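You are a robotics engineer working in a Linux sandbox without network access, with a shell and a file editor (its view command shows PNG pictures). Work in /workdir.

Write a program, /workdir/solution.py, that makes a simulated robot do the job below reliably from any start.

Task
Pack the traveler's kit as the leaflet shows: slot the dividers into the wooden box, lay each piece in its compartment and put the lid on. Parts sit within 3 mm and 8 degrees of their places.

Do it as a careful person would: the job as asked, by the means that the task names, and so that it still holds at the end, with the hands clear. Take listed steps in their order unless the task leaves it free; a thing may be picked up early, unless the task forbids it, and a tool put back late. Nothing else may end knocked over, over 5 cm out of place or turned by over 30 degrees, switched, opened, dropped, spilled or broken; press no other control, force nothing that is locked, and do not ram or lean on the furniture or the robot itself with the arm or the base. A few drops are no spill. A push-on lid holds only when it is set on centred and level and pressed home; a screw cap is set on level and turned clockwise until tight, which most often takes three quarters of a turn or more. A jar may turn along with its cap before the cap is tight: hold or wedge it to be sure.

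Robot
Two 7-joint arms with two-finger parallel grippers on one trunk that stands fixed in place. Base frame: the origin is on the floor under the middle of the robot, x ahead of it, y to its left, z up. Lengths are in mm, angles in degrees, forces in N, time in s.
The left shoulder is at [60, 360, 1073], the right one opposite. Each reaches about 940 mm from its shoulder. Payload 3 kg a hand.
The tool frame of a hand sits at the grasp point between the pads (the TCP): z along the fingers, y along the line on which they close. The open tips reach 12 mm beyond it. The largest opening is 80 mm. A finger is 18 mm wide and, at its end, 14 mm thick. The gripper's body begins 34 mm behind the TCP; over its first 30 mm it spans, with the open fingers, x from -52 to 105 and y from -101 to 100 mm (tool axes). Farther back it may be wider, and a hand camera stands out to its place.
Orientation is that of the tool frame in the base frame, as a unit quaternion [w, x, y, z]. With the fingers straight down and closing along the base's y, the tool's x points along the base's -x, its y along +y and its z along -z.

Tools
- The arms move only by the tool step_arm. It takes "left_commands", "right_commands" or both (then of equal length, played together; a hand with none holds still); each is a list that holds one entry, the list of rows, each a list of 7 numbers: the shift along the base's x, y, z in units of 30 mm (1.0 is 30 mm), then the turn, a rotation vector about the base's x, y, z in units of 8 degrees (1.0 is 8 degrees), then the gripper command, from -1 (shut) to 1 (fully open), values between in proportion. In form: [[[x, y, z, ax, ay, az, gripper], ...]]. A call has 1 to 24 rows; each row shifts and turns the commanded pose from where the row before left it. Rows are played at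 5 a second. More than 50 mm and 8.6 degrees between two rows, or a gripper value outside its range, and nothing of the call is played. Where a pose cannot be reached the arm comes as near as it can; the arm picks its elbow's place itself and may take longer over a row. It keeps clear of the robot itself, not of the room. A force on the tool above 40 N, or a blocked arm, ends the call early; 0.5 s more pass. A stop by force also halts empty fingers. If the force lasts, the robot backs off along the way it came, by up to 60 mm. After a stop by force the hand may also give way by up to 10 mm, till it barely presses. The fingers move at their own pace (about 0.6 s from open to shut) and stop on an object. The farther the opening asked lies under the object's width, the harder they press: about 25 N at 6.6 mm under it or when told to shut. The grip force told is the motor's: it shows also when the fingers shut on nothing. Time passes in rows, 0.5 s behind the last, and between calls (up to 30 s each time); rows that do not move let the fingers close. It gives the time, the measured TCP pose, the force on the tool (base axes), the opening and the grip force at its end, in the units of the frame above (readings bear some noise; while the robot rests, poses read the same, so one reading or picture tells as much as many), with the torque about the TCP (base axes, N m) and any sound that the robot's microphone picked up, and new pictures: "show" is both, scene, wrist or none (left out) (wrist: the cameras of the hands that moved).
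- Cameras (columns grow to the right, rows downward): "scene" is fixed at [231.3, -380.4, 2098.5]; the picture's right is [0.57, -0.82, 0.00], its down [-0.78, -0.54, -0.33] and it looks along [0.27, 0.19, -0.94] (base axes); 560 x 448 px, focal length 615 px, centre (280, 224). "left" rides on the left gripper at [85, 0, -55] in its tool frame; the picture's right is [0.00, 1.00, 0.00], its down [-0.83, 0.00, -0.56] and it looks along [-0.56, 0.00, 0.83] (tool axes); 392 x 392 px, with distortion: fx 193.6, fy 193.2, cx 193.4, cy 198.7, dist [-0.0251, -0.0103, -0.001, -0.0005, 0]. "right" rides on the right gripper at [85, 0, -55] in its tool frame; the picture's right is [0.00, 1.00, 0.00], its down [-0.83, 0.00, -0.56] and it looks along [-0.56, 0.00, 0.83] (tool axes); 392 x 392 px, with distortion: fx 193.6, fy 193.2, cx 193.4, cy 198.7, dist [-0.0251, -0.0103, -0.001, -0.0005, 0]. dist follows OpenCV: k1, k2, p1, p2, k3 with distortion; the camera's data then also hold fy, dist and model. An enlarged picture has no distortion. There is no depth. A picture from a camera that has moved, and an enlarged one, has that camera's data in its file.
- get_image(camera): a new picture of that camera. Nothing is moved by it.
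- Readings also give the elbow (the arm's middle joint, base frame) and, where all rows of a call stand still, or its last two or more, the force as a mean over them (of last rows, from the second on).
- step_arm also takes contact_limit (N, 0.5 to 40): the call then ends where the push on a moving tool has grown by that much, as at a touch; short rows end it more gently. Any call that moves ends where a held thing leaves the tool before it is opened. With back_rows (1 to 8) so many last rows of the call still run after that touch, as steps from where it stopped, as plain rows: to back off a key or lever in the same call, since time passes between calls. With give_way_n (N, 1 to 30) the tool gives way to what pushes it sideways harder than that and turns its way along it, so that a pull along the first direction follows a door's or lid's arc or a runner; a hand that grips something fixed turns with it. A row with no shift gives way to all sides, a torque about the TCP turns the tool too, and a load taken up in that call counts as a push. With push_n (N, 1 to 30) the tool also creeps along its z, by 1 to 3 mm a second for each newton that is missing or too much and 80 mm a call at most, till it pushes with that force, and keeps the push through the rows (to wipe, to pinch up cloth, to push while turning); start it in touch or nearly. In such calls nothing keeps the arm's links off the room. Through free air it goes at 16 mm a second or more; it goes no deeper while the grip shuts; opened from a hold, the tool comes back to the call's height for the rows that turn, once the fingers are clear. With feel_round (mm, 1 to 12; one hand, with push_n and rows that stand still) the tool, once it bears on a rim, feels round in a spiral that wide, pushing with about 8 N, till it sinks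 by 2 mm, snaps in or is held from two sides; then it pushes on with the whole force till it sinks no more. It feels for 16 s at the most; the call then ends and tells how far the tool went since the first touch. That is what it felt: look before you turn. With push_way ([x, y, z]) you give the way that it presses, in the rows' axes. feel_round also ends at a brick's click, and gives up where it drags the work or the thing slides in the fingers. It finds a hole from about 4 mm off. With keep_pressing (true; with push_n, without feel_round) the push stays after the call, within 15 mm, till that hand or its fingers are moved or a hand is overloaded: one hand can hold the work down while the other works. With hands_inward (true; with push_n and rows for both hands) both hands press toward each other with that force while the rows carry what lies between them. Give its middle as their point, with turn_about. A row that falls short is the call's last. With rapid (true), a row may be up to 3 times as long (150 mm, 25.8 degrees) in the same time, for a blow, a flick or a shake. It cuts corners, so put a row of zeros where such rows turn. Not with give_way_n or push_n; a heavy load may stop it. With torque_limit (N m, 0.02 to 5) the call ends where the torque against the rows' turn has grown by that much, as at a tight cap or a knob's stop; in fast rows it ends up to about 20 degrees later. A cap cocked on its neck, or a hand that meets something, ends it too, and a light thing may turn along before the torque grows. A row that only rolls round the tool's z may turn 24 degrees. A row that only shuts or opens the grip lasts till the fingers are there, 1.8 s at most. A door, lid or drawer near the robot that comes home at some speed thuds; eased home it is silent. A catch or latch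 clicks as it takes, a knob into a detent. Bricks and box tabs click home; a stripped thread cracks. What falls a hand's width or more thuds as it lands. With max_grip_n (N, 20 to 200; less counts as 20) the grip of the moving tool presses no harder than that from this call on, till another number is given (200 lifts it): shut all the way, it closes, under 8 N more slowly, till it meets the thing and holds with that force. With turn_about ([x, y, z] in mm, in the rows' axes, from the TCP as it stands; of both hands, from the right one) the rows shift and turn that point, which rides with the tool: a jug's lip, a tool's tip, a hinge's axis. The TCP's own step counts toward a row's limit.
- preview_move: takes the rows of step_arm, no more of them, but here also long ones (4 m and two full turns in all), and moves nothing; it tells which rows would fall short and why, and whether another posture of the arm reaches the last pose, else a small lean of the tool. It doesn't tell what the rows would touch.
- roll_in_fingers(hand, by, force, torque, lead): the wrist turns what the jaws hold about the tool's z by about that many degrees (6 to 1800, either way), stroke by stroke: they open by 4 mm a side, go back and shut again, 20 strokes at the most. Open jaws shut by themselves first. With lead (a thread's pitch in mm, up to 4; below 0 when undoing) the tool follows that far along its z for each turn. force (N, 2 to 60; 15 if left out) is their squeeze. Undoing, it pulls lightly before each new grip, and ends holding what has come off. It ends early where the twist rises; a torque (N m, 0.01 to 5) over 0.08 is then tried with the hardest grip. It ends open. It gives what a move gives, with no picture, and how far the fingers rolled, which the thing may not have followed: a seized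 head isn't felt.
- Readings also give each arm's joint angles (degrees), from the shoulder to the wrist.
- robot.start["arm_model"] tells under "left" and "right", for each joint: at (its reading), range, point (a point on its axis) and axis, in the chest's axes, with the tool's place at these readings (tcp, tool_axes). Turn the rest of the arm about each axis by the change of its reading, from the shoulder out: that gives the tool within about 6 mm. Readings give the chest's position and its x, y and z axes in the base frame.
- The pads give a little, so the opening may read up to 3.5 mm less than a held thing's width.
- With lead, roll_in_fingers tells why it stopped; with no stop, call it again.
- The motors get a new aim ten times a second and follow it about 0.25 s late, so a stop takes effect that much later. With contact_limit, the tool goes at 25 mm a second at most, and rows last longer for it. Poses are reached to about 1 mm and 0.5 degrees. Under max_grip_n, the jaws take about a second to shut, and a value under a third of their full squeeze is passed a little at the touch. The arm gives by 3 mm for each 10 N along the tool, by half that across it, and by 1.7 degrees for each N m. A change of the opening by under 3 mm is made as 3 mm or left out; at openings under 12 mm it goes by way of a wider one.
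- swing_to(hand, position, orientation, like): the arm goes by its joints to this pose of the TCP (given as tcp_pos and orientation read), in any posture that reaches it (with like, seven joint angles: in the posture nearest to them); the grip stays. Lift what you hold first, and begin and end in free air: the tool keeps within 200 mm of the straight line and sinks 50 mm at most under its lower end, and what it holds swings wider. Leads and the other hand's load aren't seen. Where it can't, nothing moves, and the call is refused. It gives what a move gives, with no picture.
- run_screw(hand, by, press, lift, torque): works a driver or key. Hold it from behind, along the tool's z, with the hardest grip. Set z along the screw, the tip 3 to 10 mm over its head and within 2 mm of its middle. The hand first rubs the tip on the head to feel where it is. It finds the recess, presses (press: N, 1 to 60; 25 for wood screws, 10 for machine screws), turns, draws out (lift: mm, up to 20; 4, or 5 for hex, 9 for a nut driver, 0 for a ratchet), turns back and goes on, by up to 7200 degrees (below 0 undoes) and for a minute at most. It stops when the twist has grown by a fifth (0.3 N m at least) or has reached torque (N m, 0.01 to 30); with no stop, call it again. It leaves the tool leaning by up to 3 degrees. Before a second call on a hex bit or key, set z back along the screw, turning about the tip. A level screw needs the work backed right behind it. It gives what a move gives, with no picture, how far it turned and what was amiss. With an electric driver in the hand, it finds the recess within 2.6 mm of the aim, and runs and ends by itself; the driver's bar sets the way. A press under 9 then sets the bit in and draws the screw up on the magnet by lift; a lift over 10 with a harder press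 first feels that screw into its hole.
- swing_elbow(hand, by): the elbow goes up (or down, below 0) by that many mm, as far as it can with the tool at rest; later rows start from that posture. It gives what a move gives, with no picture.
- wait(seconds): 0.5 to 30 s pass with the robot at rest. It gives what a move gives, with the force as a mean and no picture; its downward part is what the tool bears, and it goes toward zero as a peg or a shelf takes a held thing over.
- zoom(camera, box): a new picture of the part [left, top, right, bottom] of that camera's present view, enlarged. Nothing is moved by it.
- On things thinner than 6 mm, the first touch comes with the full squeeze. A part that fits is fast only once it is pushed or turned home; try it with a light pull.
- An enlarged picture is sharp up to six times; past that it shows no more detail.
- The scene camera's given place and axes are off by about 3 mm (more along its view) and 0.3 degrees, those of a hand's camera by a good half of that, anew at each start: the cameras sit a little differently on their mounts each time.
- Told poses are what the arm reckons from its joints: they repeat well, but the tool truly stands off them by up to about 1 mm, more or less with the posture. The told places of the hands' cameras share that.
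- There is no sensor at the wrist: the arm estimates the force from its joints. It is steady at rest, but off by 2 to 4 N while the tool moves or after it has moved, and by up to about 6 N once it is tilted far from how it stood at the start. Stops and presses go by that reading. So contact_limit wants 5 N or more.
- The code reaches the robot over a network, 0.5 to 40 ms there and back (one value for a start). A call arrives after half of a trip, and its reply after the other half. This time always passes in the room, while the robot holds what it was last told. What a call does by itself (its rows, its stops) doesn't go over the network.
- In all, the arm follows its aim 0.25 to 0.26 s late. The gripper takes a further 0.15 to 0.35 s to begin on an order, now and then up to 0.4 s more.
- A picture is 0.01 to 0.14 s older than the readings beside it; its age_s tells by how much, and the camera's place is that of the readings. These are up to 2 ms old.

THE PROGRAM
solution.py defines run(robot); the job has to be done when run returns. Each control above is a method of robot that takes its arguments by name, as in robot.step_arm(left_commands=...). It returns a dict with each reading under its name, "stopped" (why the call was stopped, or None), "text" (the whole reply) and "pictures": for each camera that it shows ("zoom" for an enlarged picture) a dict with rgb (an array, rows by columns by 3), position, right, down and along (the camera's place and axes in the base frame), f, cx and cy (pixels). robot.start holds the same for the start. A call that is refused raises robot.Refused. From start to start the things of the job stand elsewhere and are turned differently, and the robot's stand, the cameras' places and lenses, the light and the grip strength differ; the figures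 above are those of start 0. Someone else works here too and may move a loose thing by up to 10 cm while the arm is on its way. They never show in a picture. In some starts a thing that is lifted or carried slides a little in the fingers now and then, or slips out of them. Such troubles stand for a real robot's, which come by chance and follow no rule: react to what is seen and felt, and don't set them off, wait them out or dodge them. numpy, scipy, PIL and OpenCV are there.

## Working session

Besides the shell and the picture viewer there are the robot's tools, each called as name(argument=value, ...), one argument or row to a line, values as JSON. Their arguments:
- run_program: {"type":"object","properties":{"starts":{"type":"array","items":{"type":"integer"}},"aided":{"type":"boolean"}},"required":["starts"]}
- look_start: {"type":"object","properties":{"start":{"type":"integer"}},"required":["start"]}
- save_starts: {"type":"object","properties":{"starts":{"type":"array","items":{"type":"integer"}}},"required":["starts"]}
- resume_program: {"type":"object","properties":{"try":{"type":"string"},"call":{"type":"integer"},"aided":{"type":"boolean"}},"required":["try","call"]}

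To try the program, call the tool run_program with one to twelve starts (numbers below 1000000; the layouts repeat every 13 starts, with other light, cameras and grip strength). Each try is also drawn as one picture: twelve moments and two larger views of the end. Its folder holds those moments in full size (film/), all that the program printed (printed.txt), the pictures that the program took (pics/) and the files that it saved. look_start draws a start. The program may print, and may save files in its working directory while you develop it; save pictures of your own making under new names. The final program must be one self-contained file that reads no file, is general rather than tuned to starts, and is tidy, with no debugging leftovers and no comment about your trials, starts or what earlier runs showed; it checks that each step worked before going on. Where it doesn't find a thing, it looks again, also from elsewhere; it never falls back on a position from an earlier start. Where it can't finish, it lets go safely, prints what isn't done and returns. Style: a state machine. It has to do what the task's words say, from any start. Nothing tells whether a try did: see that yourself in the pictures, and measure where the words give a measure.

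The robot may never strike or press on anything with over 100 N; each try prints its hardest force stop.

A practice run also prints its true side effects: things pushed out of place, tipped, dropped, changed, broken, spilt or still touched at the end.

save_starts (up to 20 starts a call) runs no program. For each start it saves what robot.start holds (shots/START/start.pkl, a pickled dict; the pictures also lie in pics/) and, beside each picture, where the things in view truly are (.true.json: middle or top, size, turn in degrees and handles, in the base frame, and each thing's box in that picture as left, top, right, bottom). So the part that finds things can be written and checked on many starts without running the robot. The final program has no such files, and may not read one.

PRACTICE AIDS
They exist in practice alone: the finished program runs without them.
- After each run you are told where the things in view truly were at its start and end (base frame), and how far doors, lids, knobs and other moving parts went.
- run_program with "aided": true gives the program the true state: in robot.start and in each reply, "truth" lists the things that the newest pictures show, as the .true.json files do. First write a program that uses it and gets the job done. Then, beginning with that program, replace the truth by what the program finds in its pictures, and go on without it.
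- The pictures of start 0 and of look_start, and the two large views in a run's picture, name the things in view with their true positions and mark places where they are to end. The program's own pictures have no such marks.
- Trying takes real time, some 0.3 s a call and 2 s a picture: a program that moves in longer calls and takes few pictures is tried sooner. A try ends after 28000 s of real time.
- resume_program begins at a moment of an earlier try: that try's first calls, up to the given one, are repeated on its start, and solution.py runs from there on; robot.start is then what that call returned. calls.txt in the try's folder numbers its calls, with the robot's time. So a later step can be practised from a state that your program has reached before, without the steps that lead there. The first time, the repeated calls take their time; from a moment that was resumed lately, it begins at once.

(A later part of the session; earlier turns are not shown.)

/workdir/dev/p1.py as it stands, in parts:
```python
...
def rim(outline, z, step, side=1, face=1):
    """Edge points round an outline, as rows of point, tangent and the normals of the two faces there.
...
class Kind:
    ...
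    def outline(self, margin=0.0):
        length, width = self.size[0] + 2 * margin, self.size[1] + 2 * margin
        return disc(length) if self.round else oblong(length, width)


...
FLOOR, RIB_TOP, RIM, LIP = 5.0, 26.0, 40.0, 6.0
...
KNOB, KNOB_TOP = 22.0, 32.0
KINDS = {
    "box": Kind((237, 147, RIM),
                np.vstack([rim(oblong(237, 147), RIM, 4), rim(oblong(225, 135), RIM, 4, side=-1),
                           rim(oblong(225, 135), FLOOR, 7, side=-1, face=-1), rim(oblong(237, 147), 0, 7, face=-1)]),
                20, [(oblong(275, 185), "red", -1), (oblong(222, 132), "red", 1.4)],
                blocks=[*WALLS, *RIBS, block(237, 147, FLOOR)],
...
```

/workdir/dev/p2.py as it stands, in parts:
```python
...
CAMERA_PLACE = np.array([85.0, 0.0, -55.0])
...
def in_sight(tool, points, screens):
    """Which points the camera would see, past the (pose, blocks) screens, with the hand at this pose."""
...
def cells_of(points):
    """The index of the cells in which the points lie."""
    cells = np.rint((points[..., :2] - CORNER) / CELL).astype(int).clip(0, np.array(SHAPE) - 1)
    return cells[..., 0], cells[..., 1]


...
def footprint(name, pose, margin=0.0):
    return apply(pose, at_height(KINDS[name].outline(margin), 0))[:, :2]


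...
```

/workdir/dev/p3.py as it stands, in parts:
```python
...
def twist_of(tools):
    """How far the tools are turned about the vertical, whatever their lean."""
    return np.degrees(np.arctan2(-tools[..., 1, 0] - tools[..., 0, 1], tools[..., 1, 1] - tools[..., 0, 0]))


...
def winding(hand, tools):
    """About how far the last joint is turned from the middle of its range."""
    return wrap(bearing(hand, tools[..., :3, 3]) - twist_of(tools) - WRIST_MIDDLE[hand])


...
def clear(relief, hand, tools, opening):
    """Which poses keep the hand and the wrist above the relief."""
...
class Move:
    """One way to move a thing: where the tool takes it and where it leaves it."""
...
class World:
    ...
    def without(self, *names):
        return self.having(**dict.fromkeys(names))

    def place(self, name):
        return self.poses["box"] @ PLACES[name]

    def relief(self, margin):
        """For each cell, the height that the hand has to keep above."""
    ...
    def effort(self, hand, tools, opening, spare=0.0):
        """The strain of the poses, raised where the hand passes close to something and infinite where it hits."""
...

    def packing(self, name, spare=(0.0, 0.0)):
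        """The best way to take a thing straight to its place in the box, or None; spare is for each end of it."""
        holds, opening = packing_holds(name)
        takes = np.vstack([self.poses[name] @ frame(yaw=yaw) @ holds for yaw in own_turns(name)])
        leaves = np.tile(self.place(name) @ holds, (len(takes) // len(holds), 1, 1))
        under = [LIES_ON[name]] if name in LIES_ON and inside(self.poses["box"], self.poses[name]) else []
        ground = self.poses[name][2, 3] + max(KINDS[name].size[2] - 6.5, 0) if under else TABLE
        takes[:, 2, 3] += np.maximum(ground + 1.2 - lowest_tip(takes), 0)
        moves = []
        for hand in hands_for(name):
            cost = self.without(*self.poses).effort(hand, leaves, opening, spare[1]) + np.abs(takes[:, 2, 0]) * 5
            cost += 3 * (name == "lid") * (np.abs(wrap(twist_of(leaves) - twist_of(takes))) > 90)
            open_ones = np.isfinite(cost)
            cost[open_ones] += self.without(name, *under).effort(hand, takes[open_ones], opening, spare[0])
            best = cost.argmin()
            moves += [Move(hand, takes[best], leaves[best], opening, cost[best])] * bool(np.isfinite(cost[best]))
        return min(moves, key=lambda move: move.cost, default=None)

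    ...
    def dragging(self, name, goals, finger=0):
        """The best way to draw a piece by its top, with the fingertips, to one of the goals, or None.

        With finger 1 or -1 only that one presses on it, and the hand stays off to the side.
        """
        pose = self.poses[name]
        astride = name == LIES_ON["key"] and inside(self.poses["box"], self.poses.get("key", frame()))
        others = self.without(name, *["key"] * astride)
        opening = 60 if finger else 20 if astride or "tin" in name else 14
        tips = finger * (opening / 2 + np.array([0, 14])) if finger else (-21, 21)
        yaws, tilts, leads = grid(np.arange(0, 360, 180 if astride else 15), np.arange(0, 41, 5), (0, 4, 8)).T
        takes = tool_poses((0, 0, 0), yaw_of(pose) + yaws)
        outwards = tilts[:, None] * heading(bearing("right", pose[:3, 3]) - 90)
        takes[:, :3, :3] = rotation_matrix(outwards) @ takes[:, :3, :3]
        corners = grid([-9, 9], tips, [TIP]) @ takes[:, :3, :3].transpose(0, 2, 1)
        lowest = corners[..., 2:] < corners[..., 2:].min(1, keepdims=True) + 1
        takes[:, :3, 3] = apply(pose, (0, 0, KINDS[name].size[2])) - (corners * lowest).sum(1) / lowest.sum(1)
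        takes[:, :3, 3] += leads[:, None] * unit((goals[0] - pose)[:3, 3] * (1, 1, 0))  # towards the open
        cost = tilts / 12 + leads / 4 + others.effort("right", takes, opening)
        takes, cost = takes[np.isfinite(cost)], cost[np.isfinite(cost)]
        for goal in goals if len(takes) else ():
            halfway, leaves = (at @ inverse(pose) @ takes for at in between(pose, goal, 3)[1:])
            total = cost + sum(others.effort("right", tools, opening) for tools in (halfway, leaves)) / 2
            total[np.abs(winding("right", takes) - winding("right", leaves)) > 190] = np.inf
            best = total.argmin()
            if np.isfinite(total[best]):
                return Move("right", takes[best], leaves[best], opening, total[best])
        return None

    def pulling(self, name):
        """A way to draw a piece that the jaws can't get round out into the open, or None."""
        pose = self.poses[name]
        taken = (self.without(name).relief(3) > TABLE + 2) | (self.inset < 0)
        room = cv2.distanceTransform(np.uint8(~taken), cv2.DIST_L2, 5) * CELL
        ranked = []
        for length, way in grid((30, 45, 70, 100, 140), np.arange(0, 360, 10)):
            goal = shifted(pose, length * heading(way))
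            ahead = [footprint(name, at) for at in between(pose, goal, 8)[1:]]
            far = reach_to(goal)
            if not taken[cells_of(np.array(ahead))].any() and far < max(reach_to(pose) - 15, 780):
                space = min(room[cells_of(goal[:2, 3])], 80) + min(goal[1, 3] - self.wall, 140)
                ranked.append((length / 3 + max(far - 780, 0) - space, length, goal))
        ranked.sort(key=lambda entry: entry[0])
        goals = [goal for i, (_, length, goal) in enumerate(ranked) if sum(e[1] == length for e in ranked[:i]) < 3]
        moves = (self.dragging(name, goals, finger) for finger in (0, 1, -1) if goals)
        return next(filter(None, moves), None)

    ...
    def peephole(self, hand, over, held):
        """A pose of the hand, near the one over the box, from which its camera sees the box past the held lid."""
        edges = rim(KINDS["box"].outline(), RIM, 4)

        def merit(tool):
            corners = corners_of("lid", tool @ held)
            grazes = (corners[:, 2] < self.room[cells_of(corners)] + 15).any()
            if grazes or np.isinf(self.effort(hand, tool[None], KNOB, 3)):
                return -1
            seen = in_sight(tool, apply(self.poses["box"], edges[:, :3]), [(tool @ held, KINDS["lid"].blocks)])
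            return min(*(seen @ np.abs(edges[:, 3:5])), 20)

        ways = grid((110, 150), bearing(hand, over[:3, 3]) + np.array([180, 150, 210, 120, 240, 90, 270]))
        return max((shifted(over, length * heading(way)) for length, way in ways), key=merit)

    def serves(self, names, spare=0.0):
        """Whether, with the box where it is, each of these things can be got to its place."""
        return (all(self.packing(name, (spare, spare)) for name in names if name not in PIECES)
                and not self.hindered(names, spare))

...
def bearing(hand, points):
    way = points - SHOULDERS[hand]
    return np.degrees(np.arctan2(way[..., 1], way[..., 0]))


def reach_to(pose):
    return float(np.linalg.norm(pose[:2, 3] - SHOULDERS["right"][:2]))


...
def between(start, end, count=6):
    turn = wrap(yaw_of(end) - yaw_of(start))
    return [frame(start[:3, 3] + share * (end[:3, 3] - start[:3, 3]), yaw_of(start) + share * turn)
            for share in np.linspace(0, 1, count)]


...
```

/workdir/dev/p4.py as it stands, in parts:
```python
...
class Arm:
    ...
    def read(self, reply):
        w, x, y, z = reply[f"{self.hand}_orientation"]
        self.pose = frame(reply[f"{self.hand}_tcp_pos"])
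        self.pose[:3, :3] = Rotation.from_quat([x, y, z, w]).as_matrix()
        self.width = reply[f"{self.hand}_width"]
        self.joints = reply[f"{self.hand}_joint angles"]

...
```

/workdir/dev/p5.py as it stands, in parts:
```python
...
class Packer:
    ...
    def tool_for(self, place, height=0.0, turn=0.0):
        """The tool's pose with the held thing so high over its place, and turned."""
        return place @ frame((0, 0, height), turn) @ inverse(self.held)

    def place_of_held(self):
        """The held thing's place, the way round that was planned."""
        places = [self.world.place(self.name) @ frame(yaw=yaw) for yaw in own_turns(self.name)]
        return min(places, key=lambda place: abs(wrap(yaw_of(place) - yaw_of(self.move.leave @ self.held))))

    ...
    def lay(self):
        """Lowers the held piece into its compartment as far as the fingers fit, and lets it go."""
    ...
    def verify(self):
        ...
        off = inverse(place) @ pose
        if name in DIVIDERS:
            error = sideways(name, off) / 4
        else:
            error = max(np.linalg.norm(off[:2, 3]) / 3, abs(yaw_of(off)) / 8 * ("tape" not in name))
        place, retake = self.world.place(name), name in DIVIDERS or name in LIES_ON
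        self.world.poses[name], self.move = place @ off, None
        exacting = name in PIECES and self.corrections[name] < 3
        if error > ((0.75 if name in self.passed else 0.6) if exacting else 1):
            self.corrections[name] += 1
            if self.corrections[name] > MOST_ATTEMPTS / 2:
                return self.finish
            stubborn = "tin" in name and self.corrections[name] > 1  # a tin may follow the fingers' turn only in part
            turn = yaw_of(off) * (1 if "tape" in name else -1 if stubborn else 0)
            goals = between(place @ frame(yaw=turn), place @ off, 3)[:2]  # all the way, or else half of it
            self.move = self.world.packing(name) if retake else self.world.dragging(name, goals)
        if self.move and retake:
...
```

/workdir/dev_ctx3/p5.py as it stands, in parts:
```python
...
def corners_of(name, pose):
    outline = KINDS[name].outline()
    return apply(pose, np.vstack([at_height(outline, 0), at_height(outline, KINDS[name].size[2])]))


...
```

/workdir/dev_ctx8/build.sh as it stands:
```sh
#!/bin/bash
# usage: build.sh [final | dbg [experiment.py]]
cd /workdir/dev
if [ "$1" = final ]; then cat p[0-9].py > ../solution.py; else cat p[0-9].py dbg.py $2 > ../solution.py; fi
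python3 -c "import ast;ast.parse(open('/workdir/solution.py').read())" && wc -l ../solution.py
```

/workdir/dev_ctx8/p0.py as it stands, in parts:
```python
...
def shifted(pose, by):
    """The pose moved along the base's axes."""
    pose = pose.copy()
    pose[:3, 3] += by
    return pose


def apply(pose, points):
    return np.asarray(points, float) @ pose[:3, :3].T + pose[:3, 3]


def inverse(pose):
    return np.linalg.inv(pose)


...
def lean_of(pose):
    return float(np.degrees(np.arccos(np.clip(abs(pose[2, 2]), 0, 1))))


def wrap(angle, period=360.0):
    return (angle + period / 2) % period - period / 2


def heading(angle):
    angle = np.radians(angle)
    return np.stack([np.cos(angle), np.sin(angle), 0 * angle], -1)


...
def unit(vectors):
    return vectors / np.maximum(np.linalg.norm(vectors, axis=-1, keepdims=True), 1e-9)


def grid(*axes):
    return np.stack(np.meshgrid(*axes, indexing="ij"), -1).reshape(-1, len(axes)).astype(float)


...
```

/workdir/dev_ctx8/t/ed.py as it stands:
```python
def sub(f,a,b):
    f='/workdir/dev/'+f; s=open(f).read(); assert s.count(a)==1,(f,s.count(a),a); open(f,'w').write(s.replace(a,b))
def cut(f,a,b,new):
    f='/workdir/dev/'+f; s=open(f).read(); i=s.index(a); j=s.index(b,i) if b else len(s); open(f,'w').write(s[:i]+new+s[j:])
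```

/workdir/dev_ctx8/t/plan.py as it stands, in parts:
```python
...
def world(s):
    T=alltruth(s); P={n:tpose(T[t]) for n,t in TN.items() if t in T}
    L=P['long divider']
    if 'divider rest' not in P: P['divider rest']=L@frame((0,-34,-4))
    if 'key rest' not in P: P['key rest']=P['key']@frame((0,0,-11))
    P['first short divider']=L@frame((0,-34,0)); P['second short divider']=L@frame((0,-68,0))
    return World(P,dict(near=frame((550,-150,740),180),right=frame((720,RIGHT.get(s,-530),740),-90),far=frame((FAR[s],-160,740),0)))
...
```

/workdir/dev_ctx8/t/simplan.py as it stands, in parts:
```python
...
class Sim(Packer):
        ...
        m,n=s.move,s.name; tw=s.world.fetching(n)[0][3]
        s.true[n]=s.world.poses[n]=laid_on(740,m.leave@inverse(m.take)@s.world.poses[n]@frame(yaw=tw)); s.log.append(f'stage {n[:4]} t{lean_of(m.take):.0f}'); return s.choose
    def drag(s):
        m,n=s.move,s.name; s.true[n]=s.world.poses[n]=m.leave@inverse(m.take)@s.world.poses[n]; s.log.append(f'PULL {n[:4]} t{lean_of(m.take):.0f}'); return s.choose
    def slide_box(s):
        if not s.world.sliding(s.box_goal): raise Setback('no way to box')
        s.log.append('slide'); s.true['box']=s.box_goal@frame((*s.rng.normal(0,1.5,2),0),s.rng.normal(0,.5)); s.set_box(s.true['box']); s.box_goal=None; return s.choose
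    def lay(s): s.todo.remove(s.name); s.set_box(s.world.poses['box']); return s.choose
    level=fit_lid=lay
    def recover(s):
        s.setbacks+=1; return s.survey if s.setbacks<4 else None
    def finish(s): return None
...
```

```bash
cd /workdir && python3 - <<'E'
exec(open('/workdir/dev/t/ed.py').read())
sub('p3.py','''            total[np.abs(winding("right", takes) - winding("right", leaves)) > 190] = np.inf
            best = total.argmin()
            if np.isfinite(total[best]):
                return Move("right", takes[best], leaves[best], opening, total[best])
        return None
''','''            total[np.abs(winding("right", takes) - winding("right", leaves)) > 190] = np.inf
            chosen = [i for i in np.argsort(total)[:30] if np.isfinite(total[i])]
            for best in others.passable(takes, chosen, pose, goal, opening):
                return Move("right", takes[best], leaves[best], opening, total[best])
        return None
''')
sub('p3.py','''            chosen = [i for i in np.argsort(total)[:30] if np.isfinite(total[i])]
            for best in others.passable(takes, chosen, pose, goal, opening):
                return Move("right", takes[best], leaves[best], opening, total[best])
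''','''            chosen = np.argsort(total)[:min(np.isfinite(total).sum(), 30)]
            chosen = chosen[others.passable(takes[chosen], pose, goal, opening)] if len(chosen) else chosen
            if len(chosen):
                return Move("right", takes[chosen[0]], leaves[chosen[0]], opening, total[chosen[0]])
''')
sub('p3.py','''    def packing(self, name, spare=(0.0, 0.0)):
''','''    def passable(self, tools, start, goal, opening):
        """From which of the poses the right hand can go along with a thing, all the way from start to goal."""
        stops = between(start, goal, int(np.linalg.norm((goal - start)[:3, 3]) / 8) + 3) @ inverse(start)
        on_way = (stops @ tools[:, None]).reshape(-1, 4, 4)
        return clear(self.relief(2.5), "right", on_way, opening).reshape(len(tools), -1).all(1)

    def packing(self, name, spare=(0.0, 0.0)):
''')
sub('p3.py','''            cost += 3 * (name == "lid") * (np.abs(wrap(twist_of(leaves) - twist_of(takes))) > 90)
''','''            if name == "lid":  # best not turned end for end, and held so that the camera sees past its long side
                cost += 3 * (np.abs(wrap(twist_of(leaves) - twist_of(takes))) > 90)
                cost += 2 * (leaves[:, :3, 1] @ self.place(name)[:3, 1]) ** 2
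''')
sub('p3.py','''        ranked = []
        for length, way in grid((30, 45, 70, 100, 140), np.arange(0, 360, 10)):
            goal = shifted(pose, length * heading(way))
            ahead = [footprint(name, at) for at in between(pose, goal, 8)[1:]]
            far = reach_to(goal)
            if not taken[cells_of(np.array(ahead))].any() and far < max(reach_to(pose) - 15, 780):
''','''        ranked, outline = [], apply(pose, rim(KINDS[name].outline(1), 0, 5)[:, :3])
        for length, way in grid((30, 45, 70, 100, 140), np.arange(0, 360, 10)):
            goal = shifted(pose, length * heading(way))
            ahead = outline + np.linspace(0, length, 8)[1:, None, None] * heading(way)
            far = reach_to(goal)
            if not taken[cells_of(ahead)].any() and far < max(reach_to(pose) - 15, 780):
''')
cut('p3.py','        edges = rim(KINDS["box"].outline(), RIM, 4)\n','    def serves(','''        box, edges = self.poses["box"], rim(KINDS["box"].outline(), RIM, 4)
        points, tangents = apply(box, edges[:, :3]), edges[:, 3:6] @ box[:3, :3].T

        def merit(tool):
            corners = corners_of("lid", tool @ held)
            grazes = (corners[:, 2] < self.room[cells_of(corners)] + 15).any()
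            if grazes or np.isinf(self.effort(hand, tool[None], KNOB, 3)):
                return -1
            rays = points - apply(tool, CAMERA_PLACE)  # an edge tells most where it is near and seen from above
            sharpness = 100 * unit(rays)[:, 2] / np.linalg.norm(np.cross(tangents, rays), axis=1)
            seen = in_sight(tool, points, [(tool @ held, KINDS["lid"].blocks)])
            return min(*((seen * sharpness ** 2) @ np.abs(edges[:, 3:5])), 3)

        turns = bearing(hand, over[:3, 3]) + np.array([180, 150, 210, 120, 240, 90, 270, 60, 300])
        return max((shifted(over, length * heading(way)) for length, way in grid((110, 150, 190), turns)), key=merit)

''')
sub('p5.py','((0.75 if name in self.passed else 0.6)','((0.7 if name in self.passed else 0.6)')
s=open('/workdir/dev/t/simplan.py').read()
s=s.replace("    level=fit_lid=lay\n","""    level=lay
    def fit_lid(s):
        m=s.move; held=inverse(m.take)@s.world.poses['lid']; s.held=held; w=s.world.without('lid')
        over=s.tool_for(s.place_of_held(),35); t=w.peephole(m.hand,over,held); s.held=None
        b=w.poses['box']; e=rim(KINDS['box'].outline(),RIM,4); pts,tan=apply(b,e[:,:3]),e[:,3:6]@b[:3,:3].T; rays=pts-apply(t,CAMERA_PLACE)
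        sh=((100*unit(rays)[:,2]/np.linalg.norm(np.cross(tan,rays),axis=1))**2*in_sight(t,pts,[(t@held,KINDS['lid'].blocks)]))@np.abs(e[:,3:5])
        d=(t-over)[:3,3]
        s.log.append(f"LID {m.hand[0]} a{wrap(np.degrees(np.arctan2(held[1,0],-held[0,0])),180):.0f} t{lean_of(m.take):.0f} peep {np.linalg.norm(d):.0f}/{wrap(np.degrees(np.arctan2(d[1],d[0]))-bearing(m.hand,over[:3,3])):.0f} {sh.round(1)}")
        return s.lay()
""")
open('/workdir/dev/t/simplan.py','w').write(s)
E
export OMP_NUM_THREADS=1; (python3 dev/t/simplan.py 'range(0,26)' > /tmp/sp1.txt 2>&1 &  python3 dev/t/simplan.py 'range(26,52)' > /tmp/sp2.txt 2>&1; wait); cat /tmp/sp1.txt /tmp/sp2.txt | cut -c1-260
```

```text
0 0 ok 4s slide; stage mani t0; LID l a-80 t16 peep 110/150 [7.7 4.2]
1 1 ok 8s slide; stage bee  t18; PULL teal t35; stage teal t24; stage stam t0; LID l a-32 t22 peep 150/-180 [4.3 3.9]
2 2 ok 3s stage bee  t0; slide; stage tree t0; LID l a-90 t22 peep 110/150 [10.1  3.9]
3 3 ok 4s slide; stage bee  t27; stage teal t36; LID l a-90 t16 peep 190/-120 [13.6  5. ]
4 4 ok 2s stage bee  t15; stage stam t0; LID r a82 t34 peep 110/120 [6.3 4.7]
5 5 ok 1s stage bee  t15; stage tree t0; stage stam t18; LID l a-81 t22 peep 110/150 [9.  4.1]
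6 6 ok 5s slide; stage bee  t15; stage red  t33; LID l a-80 t16 peep 150/150 [6.3 4. ]
7 7 ok 4s slide; stage bee  t0; stage teal t12; PULL red  t30; LID l a-62 t22 peep 110/-180 [3.4 4.4]
8 8 ok 4s slide; stage bee  t0; stage stam t0; stage mani t33; stage red  t6; LID l a-81 t28 peep 150/150 [7.  3.9]
9 9 ok 3s slide; stage bee  t36; PULL mani t25; stage mani t0; LID l a-80 t16 peep 110/150 [8.1 4.3]
10 10 ok 4s stage stam t0; slide; stage bee  t21; stage mani t6; LID l a-90 t16 peep 110/150 [10.8  4.9]
11 11 ok 3s slide; stage tree t0; stage mani t15; stage key t0; LID l a-81 t22 peep 110/150 [9.3 4.1]
12 12 ok 4s slide; stage bee  t18; stage red  t33; LID l a-90 t16 peep 110/150 [11.2  4.6]
13 0 ok 7s slide; SHOVE box->[ 791. -147.]; slide; stage mani t0; LID l a-71 t22 peep 190/-150 [14.5  3.3]
14 1 ok 12s slide; stage bee  t18; !!no way to the teal tape was found; !!no way to the teal tape was found; PULL teal t35; PULL teal t30; stage teal t18; SHOVE manil->[ 877. -356.]; stage mani t15; LID l a-33 t28 peep 150/-180 [5.7 3.5]
15 2 ok 7s stage bee  t0; slide; SHOVE box->[ 801. -156.]; slide; stage tree t0; LID l a-90 t22 peep 110/150 [10.   4.4]
16 3 ok 5s slide; stage bee  t24; stage teal t33; SHOVE stamp->[ 722. -410.]; stage mani t6; LID l a-81 t22 peep 110/150 [10.5  3.7]
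17 4 ok 2s stage bee  t18; stage stam t0; stage pink t6; SHOVE manil->[ 720. -500.]; LID r a82 t34 peep 110/120 [6.3 4.7]
18 5 ok 1s stage bee  t15; stage tree t0; SHOVE teal ->[ 614. -484.]; stage stam t18; LID l a-81 t22 peep 110/150 [8.6 4.1]
19 6 ok 17s slide; SHOVE box->[ 800. -124.]; slide; stage bee  t15; !!no way to the red tape was found; slide; !!no way to the red tape was found; slide; PULL red  t40; stage red  t27; LID l a-81 t22 peep 110/150 [10.2  4.2]
20 7 ok 5s slide; stage bee  t0; SHOVE tree ->[ 637. -288.]; stage teal t9; PULL red  t30; LID l a-71 t22 peep 190/-150 [14.7  3.8]
21 8 ok 5s slide; stage bee  t0; stage stam t0; SHOVE manil->[ 876. -362.]; stage mani t15; stage red  t6; LID l a-81 t22 peep 110/150 [10.5  3.7]
22 9 ok 4s slide; stage bee  t36; SHOVE teal ->[ 622. -251.]; PULL mani t25; stage mani t0; LID l a-80 t16 peep 110/150 [9.4 4.3]
23 10 ok 5s stage stam t0; slide; stage bee  t21; SHOVE pink ->[ 765. -429.]; stage mani t6; LID l a-90 t16 peep 110/150 [10.6  5.4]
24 11 ok 4s slide; stage tree t0; SHOVE teal ->[ 696. -412.]; stage mani t15; LID l a-90 t28 peep 110/150 [9.3 3.5]
25 12 ok 6s slide; stage bee  t18; SHOVE tree ->[ 723. -293.]; stage red  t30; LID l a-90 t22 peep 110/150 [10.6  3.1]
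26 0 ok 4s slide; SHOVE stamp->[ 602. -182.]; stage mani t0; LID l a-80 t16 peep 110/150 [5.9 4.6]
27 1 ok 15s slide; stage bee  t18; !!no way to the teal tape was found; slide; PULL teal t35; stage teal t24; stage stam t0; SHOVE pink ->[ 689. -475.]; stage pink t0; LID l a-21 t16 peep 190/-180 [2.2 1.2]
28 2 ok 7s stage bee  t0; slide; SHOVE box->[ 786. -169.]; slide; stage tree t0; LID l a-81 t22 peep 110/150 [12.  3.]
29 3 ok 5s slide; SHOVE bee t->[ 881. -157.]; stage bee  t18; stage teal t39; stage mani t9; LID l a-81 t22 peep 110/150 [12.  3.]
30 4 ok 2s stage bee  t18; SHOVE tree ->[ 646. -467.]; stage stam t0; stage pink t6; LID r a82 t34 peep 110/90 [9.  1.1]
31 5 ok 1s stage bee  t15; stage tree t0; stage stam t18; SHOVE red t->[ 776. -379.]; LID l a-81 t22 peep 110/150 [8.9 4.1]
32 6 ok 5s slide; stage bee  t15; stage bee  t0; stage bee  t0; SHOVE tree ->[ 708. -449.]; stage red  t36; LID l a-80 t16 peep 150/150 [5.5 4. ]
33 7 ok 5s slide; stage bee  t0; stage teal t12; SHOVE stamp->[ 615. -221.]; PULL red  t30; LID l a-71 t22 peep 190/-150 [14.7  3.7]
34 8 ok 7s slide; SHOVE box->[ 831. -174.]; slide; stage bee  t0; stage stam t0; stage mani t33; LID l a-81 t22 peep 110/150 [9.2 4.1]
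35 9 ok 3s slide; stage bee  t30; SHOVE teal ->[ 661. -286.]; PULL mani t25; LID l a-90 t22 peep 150/150 [6.4 3.8]
36 10 ok 5s stage stam t0; slide; stage bee  t21; SHOVE tree ->[ 621. -512.]; stage tree t0; stage mani t6; LID l a-80 t16 peep 110/150 [6.8 4.7]
37 11 ok 3s slide; stage tree t0; SHOVE pink ->[622. -17.]; stage mani t15; LID l a-81 t22 peep 110/150 [8.9 4.1]
38 12 ok 4s slide; stage bee  t18; SHOVE stamp->[ 620. -215.]; stage red  t30; LID l a-80 t16 peep 110/150 [9.  4.3]
39 0 ok 5s slide; SHOVE stamp->[ 638. -333.]; stage mani t0; LID l a-80 t16 peep 110/150 [7.2 4.7]
40 1 ok 9s slide; stage bee  t18; PULL teal t35; PULL teal t30; stage teal t21; SHOVE manil->[ 724. -408.]; LID l a-33 t28 peep 190/-180 [4.2 2.6]
41 2 ok 4s stage bee  t0; slide; SHOVE box->[ 713. -163.]; stage tree t0; LID l a-90 t22 peep 110/150 [10.8  3.2]
42 3 ok 5s slide; stage bee  t21; stage teal t33; SHOVE manil->[ 848. -357.]; LID l a-81 t22 peep 110/150 [12.  3.]
43 4 ok 2s stage bee  t18; stage stam t0; SHOVE pink ->[ 893. -496.]; stage pink t27; LID r a82 t34 peep 110/90 [8.9 1.1]
44 5 ok 2s SHOVE bee t->[ 872. -374.]; stage bee  t9; stage tree t0; stage stam t18; LID l a-81 t22 peep 110/150 [9.5 4.1]
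45 6 ok 9s slide; stage bee  t15; SHOVE pink ->[ 616. -275.]; slide; PULL red  t40; stage red  t27; LID l a-80 t16 peep 110/150 [6.8 4.7]
46 7 ok 5s slide; stage teal t9; PULL red  t30; SHOVE red t->[ 822. -430.]; LID l a-71 t22 peep 190/-150 [14.5  3.3]
47 8 ok 9s slide; SHOVE box->[ 805. -168.]; slide; stage bee  t0; stage stam t0; stage mani t33; stage red  t6; LID l a-81 t28 peep 110/150 [10.6  3. ]
48 9 ok 3s slide; stage bee  t27; SHOVE teal ->[ 616. -336.]; PULL mani t25; LID l a-90 t22 peep 150/150 [6.4 3.8]
49 10 ok 5s stage stam t0; slide; stage bee  t21; SHOVE teal ->[ 649. -421.]; stage mani t6; LID l a-80 t16 peep 110/150 [5.5 4.6]
50 11 ok 10s slide; SHOVE box->[ 807. -184.]; slide; stage tree t0; stage mani t15; stage key t0; LID l a-81 t22 peep 110/150 [7.3 4.4]
51 12 ok 6s slide; stage bee  t18; SHOVE red t->[ 857. -116.]; stage red  t15; LID l a-80 t16 peep 110/150 [9.4 4.3]
```

```bash
cd /workdir && python3 - <<'E'
exec(open('/workdir/dev/t/ed.py').read())
sub('p3.py','''np.abs(edges[:, 3:5])), 3)

        turns = bearing(hand, over[:3, 3]) + np.array([180, 150, 210, 120, 240, 90, 270, 60, 300])
        return max((shifted(over, length * heading(way)) for length, way in grid((110, 150, 190), turns)), key=merit)
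''','''np.abs(edges[:, 3:5])), 2)

        ways = grid((110, 150), bearing(hand, over[:3, 3]) + np.array([180, 150, 210, 120, 240, 90, 270]))
        return max((shifted(over, length * heading(way)) for length, way in ways), key=merit)
''')
E
export OMP_NUM_THREADS=1; (python3 dev/t/simplan.py 'list(range(0,13))+[13,20,33]' > /tmp/sp1.txt 2>&1 &  python3 dev/t/simplan.py 'range(1,13*14,13)' > /tmp/sp2.txt 2>&1; wait); sed 's/ok.*LID/LID/' /tmp/sp1.txt; cut -c1-300 /tmp/sp2.txt; dev/build.sh dbg
```

```text
0 0 LID l a-80 t16 peep 110/150 [7.7 4.2]
1 1 LID l a-32 t22 peep 110/-180 [8.  2.1]
2 2 LID l a-90 t22 peep 110/150 [10.1  3.9]
3 3 LID l a-90 t16 peep 150/120 [8.2 1. ]
4 4 LID r a82 t34 peep 110/120 [6.3 4.7]
5 5 LID l a-81 t22 peep 110/150 [9.  4.1]
6 6 LID l a-80 t16 peep 110/150 [13.7  3. ]
7 7 LID l a-62 t22 peep 110/-180 [3.4 4.4]
8 8 LID l a-81 t28 peep 110/150 [10.9  2.7]
9 9 LID l a-80 t16 peep 110/150 [8.1 4.3]
10 10 LID l a-90 t16 peep 110/150 [10.8  4.9]
11 11 LID l a-81 t22 peep 110/150 [9.3 4.1]
12 12 LID l a-90 t16 peep 110/150 [11.2  4.6]
13 0 LID l a-71 t22 peep 110/-180 [2.1 5.1]
20 7 LID l a-71 t22 peep 110/-180 [2.7 4.9]
33 7 LID l a-71 t22 peep 110/-180 [2.4 4.9]
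1 1 ok 11s slide; stage bee  t18; PULL teal t35; stage teal t24; stage stam t0; LID l a-32 t22 peep 110/-180 [8.  2.1]
14 1 ok 16s slide; stage bee  t18; !!no way to the teal tape was found; !!no way to the teal tape was found; PULL teal t35; PULL teal t30; stage teal t18; SHOVE manil->[ 877. -356.]; stage mani t15; LID l a-33 t28 peep 150/-180 [5.7 3.5]
27 1 ok 19s slide; stage bee  t18; !!no way to the teal tape was found; slide; PULL teal t35; stage teal t24; stage stam t0; SHOVE pink ->[ 689. -475.]; stage pink t0; LID l a-21 t16 peep 150/150 [0.7 0.7]
40 1 ok 11s slide; stage bee  t18; PULL teal t35; PULL teal t30; stage teal t21; SHOVE manil->[ 724. -408.]; LID l a-33 t28 peep 110/-150 [4.9 2.1]
53 1 ok 16s slide; SHOVE bee t->[ 857. -296.]; slide; stage bee  t6; PULL teal t35; PULL teal t30; stage teal t18; stage stam t0; LID l a-21 t16 peep 150/-180 [3.9 2.1]
66 1 ok 17s slide; stage bee  t18; !!no way to the teal tape was found; slide; PULL teal t40; PULL teal t30; stage teal t21; stage stam t0; SHOVE red t->[ 616. -187.]; LID l a-21 t16 peep 150/-180 [4.3 1.8]
79 1 ok 13s slide; stage bee  t18; PULL teal t35; stage teal t27; stage stam t0; SHOVE red t->[ 628. -164.]; LID l a-32 t22 peep 150/-180 [4.5 3.7]
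92 1 ok 11s slide; stage bee  t18; PULL teal t40; PULL teal t30; stage teal t21; stage stam t0; SHOVE pink ->[ 690. -354.]; LID l a-32 t22 peep 150/-180 [4.3 4. ]
105 1 ok 15s slide; SHOVE box->[ 813. -153.]; slide; stage bee  t18; PULL teal t35; stage teal t27; LID l a-35 t34 peep 110/-150 [5.2 2.1]
118 1 ok 12s slide; SHOVE box->[ 790. -168.]; slide; stage bee  t18; PULL teal t35; stage teal t27; stage stam t0; LID l a-32 t22 peep 150/-180 [5.6 2.9]
131 1 ok 15s slide; stage bee  t18; !!no way to the teal tape was found; slide; PULL teal t35; stage teal t27; stage stam t0; SHOVE pink ->[ 642. -347.]; LID l a-21 t16 peep 150/-180 [3.4 2.7]
144 1 ok 18s slide; stage bee  t18; !!no way to the teal tape was found; slide; PULL teal t40; stage teal t27; stage stam t0; SHOVE manil->[ 709. -419.]; LID l a-21 t16 peep 150/-180 [4.4 1.4]
157 1 ok 13s slide; SHOVE box->[ 793. -178.]; slide; stage bee  t18; PULL teal t35; stage teal t24; LID l a-33 t28 peep 110/-150 [6.  2.2]
170 1 ok 12s slide; SHOVE box->[ 801. -185.]; slide; stage bee  t18; PULL teal t35; stage teal t24; LID l a-35 t34 peep 110/-150 [7.7 2.4]
2150 ../solution.py
```

run_program(
  starts=[1002,79,92,105],
  aided=true,
)

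```text
start 1002: the program ran to its end; ended at 814 s after 661 calls; force stops 0; side effects: none; picture: runs/037_start1002/film.png
truly, at the start (base frame, mm): keepsake box middle [795.0, -131.0, 760.0], turned -92.0 degrees; long divider middle [671.0, 136.0, 755.0], turned -79.0 degrees; short divider middle [605.0, 123.0, 755.0], turned -79.0 degrees; short divider middle [638.0, 130.0, 755.0], turned -79.0 degrees; bee seal tin middle [896.0, -335.0, 748.0], turned 111.0 degrees; tree seal tin middle [833.0, -459.0, 748.0], turned 161.0 degrees; teal washi tape middle [913.0, -122.0, 747.0], turned 162.0 degrees; postage stamp box middle [613.0, -37.0, 748.0], turned -133.0 degrees; pink ticket bundle middle [627.0, -424.0, 748.0], turned 36.0 degrees; manila tag bundle middle [781.0, -364.0, 747.0], turned -44.0 degrees; red washi tape middle [600.0, -257.0, 747.0], turned -128.0 degrees; little brass key middle [671.0, -240.0, 753.0], turned -73.0 degrees; keepsake box lid middle [824.0, 148.0, 756.0], turned -105.0 degrees; divider rest middle [638.0, 130.0, 746.0], turned -79.0 degrees; key rest middle [670.0, -239.0, 745.0], turned -73.0 degrees; teal box inner wall middle [735.0, 327.0, 741.0], turned to -0.0 degrees (shut 90.0, open 0.0)
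truly, at the end (base frame, mm): keepsake box middle [762.0, -121.0, 760.0], turned -61.0 degrees; long divider middle [761.0, -121.0, 756.0], turned -62.0 degrees; short divider middle [773.0, -142.0, 756.0], turned -151.0 degrees; short divider middle [740.0, -82.0, 756.0], turned -151.0 degrees; bee seal tin middle [754.0, -35.0, 753.0], turned -62.0 degrees; teal washi tape middle [787.0, -95.0, 752.0], turned -117.0 degrees; postage stamp box middle [726.0, -128.0, 753.0], turned -61.0 degrees; manila tag bundle middle [765.0, -199.0, 752.0], turned -61.0 degrees; red washi tape middle [787.0, -95.0, 767.0], turned 171.0 degrees; little brass key middle [765.0, -198.0, 762.0], turned -62.0 degrees; keepsake box lid middle [762.0, -121.0, 790.0], turned -61.0 degrees; key rest middle [670.0, -239.0, 745.0], turned -73.0 degrees; teal box left front ear middle [607.0, 387.0, 741.0], turned to -0.0 degrees (shut 90.0, open 0.0); teal box left side middle [606.0, 489.0, 741.0], turned to 0.0 degrees (shut 90.0, open 0.0); teal box left back ear middle [607.0, 590.0, 741.0], turned to 0.0 degrees (shut 90.0, open 0.0); teal box front wall middle [735.0, 387.0, 741.0], turned to -0.0 degrees (shut 90.0, open 0.0)
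truly, parts that move: teal box inner wall turns from 90 (shut) to 0 (open) degrees: -0 at the start, -0 to -0 on the way, -0 at the end; teal box left front ear turns from 90 (shut) to 0 (open) degrees: -0 at the start, -0 to -0 on the way, -0 at the end; teal box left side turns from 90 (shut) to 0 (open) degrees: 0 at the start, 0 to 0 on the way, 0 at the end; teal box left back ear turns from 90 (shut) to 0 (open) degrees: 0 at the start, 0 to 0 on the way, 0 at the end; teal box wall top turns from 90 (shut) to 0 (open) degrees: -0 at the start, -0 to -0 on the way, -0 at the end; teal box front wall turns from 90 (shut) to 0 (open) degrees: -0 at the start, -0 to -0 on the way, -0 at the end

pics 134 cpu 31

start 79: the program ran to its end; ended at 385 s after 287 calls; force stops 0; side effects: none; picture: runs/037_start79/film.png
truly, at the start (base frame, mm): keepsake box middle [795.0, -131.0, 760.0], turned -92.0 degrees; long divider middle [671.0, 136.0, 755.0], turned -79.0 degrees; short divider middle [605.0, 123.0, 755.0], turned -79.0 degrees; short divider middle [638.0, 130.0, 755.0], turned -79.0 degrees; bee seal tin middle [896.0, -335.0, 748.0], turned 111.0 degrees; tree seal tin middle [833.0, -459.0, 748.0], turned 161.0 degrees; teal washi tape middle [913.0, -122.0, 747.0], turned 162.0 degrees; postage stamp box middle [613.0, -37.0, 748.0], turned -133.0 degrees; pink ticket bundle middle [627.0, -424.0, 748.0], turned 36.0 degrees; manila tag bundle middle [781.0, -364.0, 747.0], turned -44.0 degrees; red washi tape middle [600.0, -257.0, 747.0], turned -128.0 degrees; little brass key middle [671.0, -240.0, 753.0], turned -73.0 degrees; keepsake box lid middle [824.0, 148.0, 756.0], turned -105.0 degrees; divider rest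 middle [638.0, 130.0, 746.0], turned -79.0 degrees; key rest middle [670.0, -239.0, 745.0], turned -73.0 degrees; teal box inner wall middle [735.0, 327.0, 741.0], turned to -0.0 degrees (shut 90.0, open 0.0)
truly, at the end (base frame, mm): keepsake box middle [762.0, -121.0, 760.0], turned -62.0 degrees; long divider middle [762.0, -120.0, 756.0], turned -62.0 degrees; short divider middle [605.0, 123.0, 755.0], turned -79.0 degrees; short divider middle [636.0, 114.0, 753.0], turned -81.0 degrees; bee seal tin middle [896.0, -335.0, 748.0], turned 111.0 degrees; tree seal tin middle [833.0, -459.0, 748.0], turned 161.0 degrees; teal washi tape middle [913.0, -122.0, 747.0], turned 162.0 degrees; postage stamp box middle [613.0, -37.0, 748.0], turned -133.0 degrees; pink ticket bundle middle [627.0, -424.0, 748.0], turned 36.0 degrees; manila tag bundle middle [781.0, -364.0, 747.0], turned -44.0 degrees; red washi tape middle [600.0, -257.0, 747.0], turned -128.0 degrees; little brass key middle [671.0, -240.0, 753.0], turned -73.0 degrees; keepsake box lid middle [824.0, 148.0, 756.0], turned -105.0 degrees; key rest middle [670.0, -239.0, 745.0], turned -73.0 degrees; teal box left front ear middle [607.0, 387.0, 741.0], turned to -0.0 degrees (shut 90.0, open 0.0); teal box left side middle [606.0, 489.0, 741.0], turned to 0.0 degrees (shut 90.0, open 0.0)
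truly, parts that move: teal box inner wall turns from 90 (shut) to 0 (open) degrees: -0 at the start, -0 to -0 on the way, -0 at the end; teal box left front ear turns from 90 (shut) to 0 (open) degrees: -0 at the start, -0 to -0 on the way, -0 at the end; teal box left side turns from 90 (shut) to 0 (open) degrees: 0 at the start, 0 to 0 on the way, 0 at the end; teal box wall top turns from 90 (shut) to 0 (open) degrees: -0 at the start, -0 to -0 on the way, -0 at the end
160 Setback: the held thing slipped out of the fingers.
191 Setback: the first short divider is not where it was.
219 Setback: the first short divider is not where it was.
248 Setback: the first short divider is not where it was.
286 Setback: the fingers found no first short divider.
331 Setback: the fingers found no first short divider.
376 Setback: the fingers found no first short divider.
Not done: first short divider, second short divider, bee tin, tree tin, teal tape, stamp box, pink tickets, ma
pics 47 cpu 36

start 92: the program ran to its end; ended at 418 s after 309 calls; force stops 0; side effects: none; picture: runs/037_start92/film.png
truly, at the start (base frame, mm): keepsake box middle [795.0, -131.0, 760.0], turned -92.0 degrees; long divider middle [671.0, 136.0, 755.0], turned -79.0 degrees; short divider middle [605.0, 123.0, 755.0], turned -79.0 degrees; short divider middle [638.0, 130.0, 755.0], turned -79.0 degrees; bee seal tin middle [896.0, -335.0, 748.0], turned 111.0 degrees; tree seal tin middle [833.0, -459.0, 748.0], turned 161.0 degrees; teal washi tape middle [913.0, -122.0, 747.0], turned 162.0 degrees; postage stamp box middle [613.0, -37.0, 748.0], turned -133.0 degrees; pink ticket bundle middle [627.0, -424.0, 748.0], turned 36.0 degrees; manila tag bundle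 middle [781.0, -364.0, 747.0], turned -44.0 degrees; red washi tape middle [600.0, -257.0, 747.0], turned -128.0 degrees; little brass key middle [671.0, -240.0, 753.0], turned -73.0 degrees; keepsake box lid middle [824.0, 148.0, 756.0], turned -105.0 degrees; divider rest middle [638.0, 130.0, 746.0], turned -79.0 degrees; teal box left front ear middle [607.0, 387.0, 741.0], turned to -0.0 degrees (shut 90.0, open 0.0); key rest middle [670.0, -239.0, 745.0], turned -73.0 degrees
truly, at the end (base frame, mm): keepsake box middle [724.0, -130.0, 760.0], turned -42.0 degrees; long divider middle [724.0, -130.0, 756.0], turned -42.0 degrees; short divider middle [601.0, 90.0, 753.0], turned -112.0 degrees; short divider middle [691.0, -100.0, 756.0], turned -132.0 degrees; bee seal tin middle [896.0, -335.0, 748.0], turned 111.0 degrees; tree seal tin middle [833.0, -459.0, 748.0], turned 161.0 degrees; teal washi tape middle [913.0, -122.0, 747.0], turned 162.0 degrees; postage stamp box middle [613.0, -37.0, 748.0], turned -133.0 degrees; pink ticket bundle middle [627.0, -424.0, 748.0], turned 36.0 degrees; manila tag bundle middle [781.0, -364.0, 747.0], turned -44.0 degrees; red washi tape middle [600.0, -257.0, 747.0], turned -128.0 degrees; little brass key middle [671.0, -240.0, 753.0], turned -73.0 degrees; keepsake box lid middle [824.0, 148.0, 756.0], turned -105.0 degrees; key rest middle [670.0, -239.0, 745.0], turned -73.0 degrees; teal box left front ear middle [607.0, 387.0, 741.0], turned to -0.0 degrees (shut 90.0, open 0.0); teal box left side middle [606.0, 489.0, 741.0], turned to 0.0 degrees (shut 90.0, open 0.0)
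truly, parts that move: teal box left front ear turns from 90 (shut) to 0 (open) degrees: -0 at the start, -0 to -0 on the way, -0 at the end; teal box left side turns from 90 (shut) to 0 (open) degrees: 0 at the start, 0 to 0 on the way, 0 at the end; teal box left back ear turns from 90 (shut) to 0 (open) degrees: 0 at the start, 0 to 0 on the way, 0 at the end; teal box inner wall turns from 90 (shut) to 0 (open) degrees: -0 at the start, -0 to -0 on the way, -0 at the end; teal box wall top turns from 90 (shut) to 0 (open) degrees: -0 at the start, -0 to -0 on the way, -0 at the end
212 Setback: the held thing slipped out of the fingers.
276 Setback: the second short divider is not where it was.
302 Setback: the second short divider is not where it was.
329 Setback: the second short divider is not where it was.
355 Setback: the second short divider is not where it was.
383 Setback: the second short divider is not where it was.
412 Setback: the second short divider is not where it was.
Not done: second short divider, bee tin, tree tin, teal tape, stamp box, pink tickets, manila tags, red tape, 
pics 55 cpu 41

start 105: the program ran to its end; ended at 548 s after 412 calls; force stops 0; side effects: none; picture: runs/037_start105/film.png
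truly, at the start (base frame, mm): keepsake box middle [795.0, -131.0, 760.0], turned -92.0 degrees; long divider middle [671.0, 136.0, 755.0], turned -79.0 degrees; short divider middle [605.0, 123.0, 755.0], turned -79.0 degrees; short divider middle [638.0, 130.0, 755.0], turned -79.0 degrees; bee seal tin middle [896.0, -335.0, 748.0], turned 111.0 degrees; tree seal tin middle [833.0, -459.0, 748.0], turned 161.0 degrees; teal washi tape middle [913.0, -122.0, 747.0], turned 162.0 degrees; postage stamp box middle [613.0, -37.0, 748.0], turned -133.0 degrees; pink ticket bundle middle [627.0, -424.0, 748.0], turned 36.0 degrees; manila tag bundle middle [781.0, -364.0, 747.0], turned -44.0 degrees; red washi tape middle [600.0, -257.0, 747.0], turned -128.0 degrees; little brass key middle [671.0, -240.0, 753.0], turned -73.0 degrees; keepsake box lid middle [824.0, 148.0, 756.0], turned -105.0 degrees; key rest middle [670.0, -239.0, 745.0], turned -73.0 degrees; divider rest middle [638.0, 130.0, 746.0], turned -79.0 degrees; teal box left front ear middle [607.0, 387.0, 741.0], turned to -0.0 degrees (shut 90.0, open 0.0)
truly, at the end (base frame, mm): keepsake box middle [764.0, -110.0, 760.0], turned -62.0 degrees; long divider middle [764.0, -111.0, 756.0], turned -62.0 degrees; short divider middle [775.0, -132.0, 756.0], turned -152.0 degrees; short divider middle [743.0, -71.0, 756.0], turned -152.0 degrees; bee seal tin middle [757.0, -25.0, 753.0], turned -62.0 degrees; tree seal tin middle [769.0, -507.0, 748.0], turned 157.0 degrees; teal washi tape middle [913.0, -122.0, 747.0], turned 162.0 degrees; postage stamp box middle [613.0, -37.0, 748.0], turned -133.0 degrees; pink ticket bundle middle [627.0, -424.0, 748.0], turned 36.0 degrees; manila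 tag bundle middle [781.0, -364.0, 747.0], turned -44.0 degrees; red washi tape middle [600.0, -257.0, 747.0], turned -128.0 degrees; little brass key middle [671.0, -240.0, 753.0], turned -73.0 degrees; keepsake box lid middle [824.0, 148.0, 756.0], turned -105.0 degrees; key rest middle [670.0, -239.0, 745.0], turned -73.0 degrees; teal box left front ear middle [607.0, 387.0, 741.0], turned to -0.0 degrees (shut 90.0, open 0.0); teal box left side middle [606.0, 489.0, 741.0], turned to 0.0 degrees (shut 90.0, open 0.0)
truly, parts that move: teal box left front ear turns from 90 (shut) to 0 (open) degrees: -0 at the start, -0 to -0 on the way, -0 at the end; teal box left side turns from 90 (shut) to 0 (open) degrees: 0 at the start, 0 to 0 on the way, 0 at the end; teal box inner wall turns from 90 (shut) to 0 (open) degrees: -0 at the start, -0 to -0 on the way, -0 at the end; teal box wall top turns from 90 (shut) to 0 (open) degrees: -0 at the start, -0 to -0 on the way, -0 at the end; teal box left back ear turns from 90 (shut) to 0 (open) degrees: 0 at the start, 0 to 0 on the way, 0 at the end
328 Setback: the fingers found no tree tin.
356 Setback: no way to the tree tin was found.
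412 Setback: no way to the tree tin was found.
445 Setback: no way to the tree tin was found.
477 Setback: no way to the tree tin was found.
510 Setback: no way to the tree tin was found.
542 Setback: no way to the tree tin was found.
Not done: tree tin, teal tape, stamp box, pink tickets, manila tags, red tape, key, lid
pics 79 cpu 102
```

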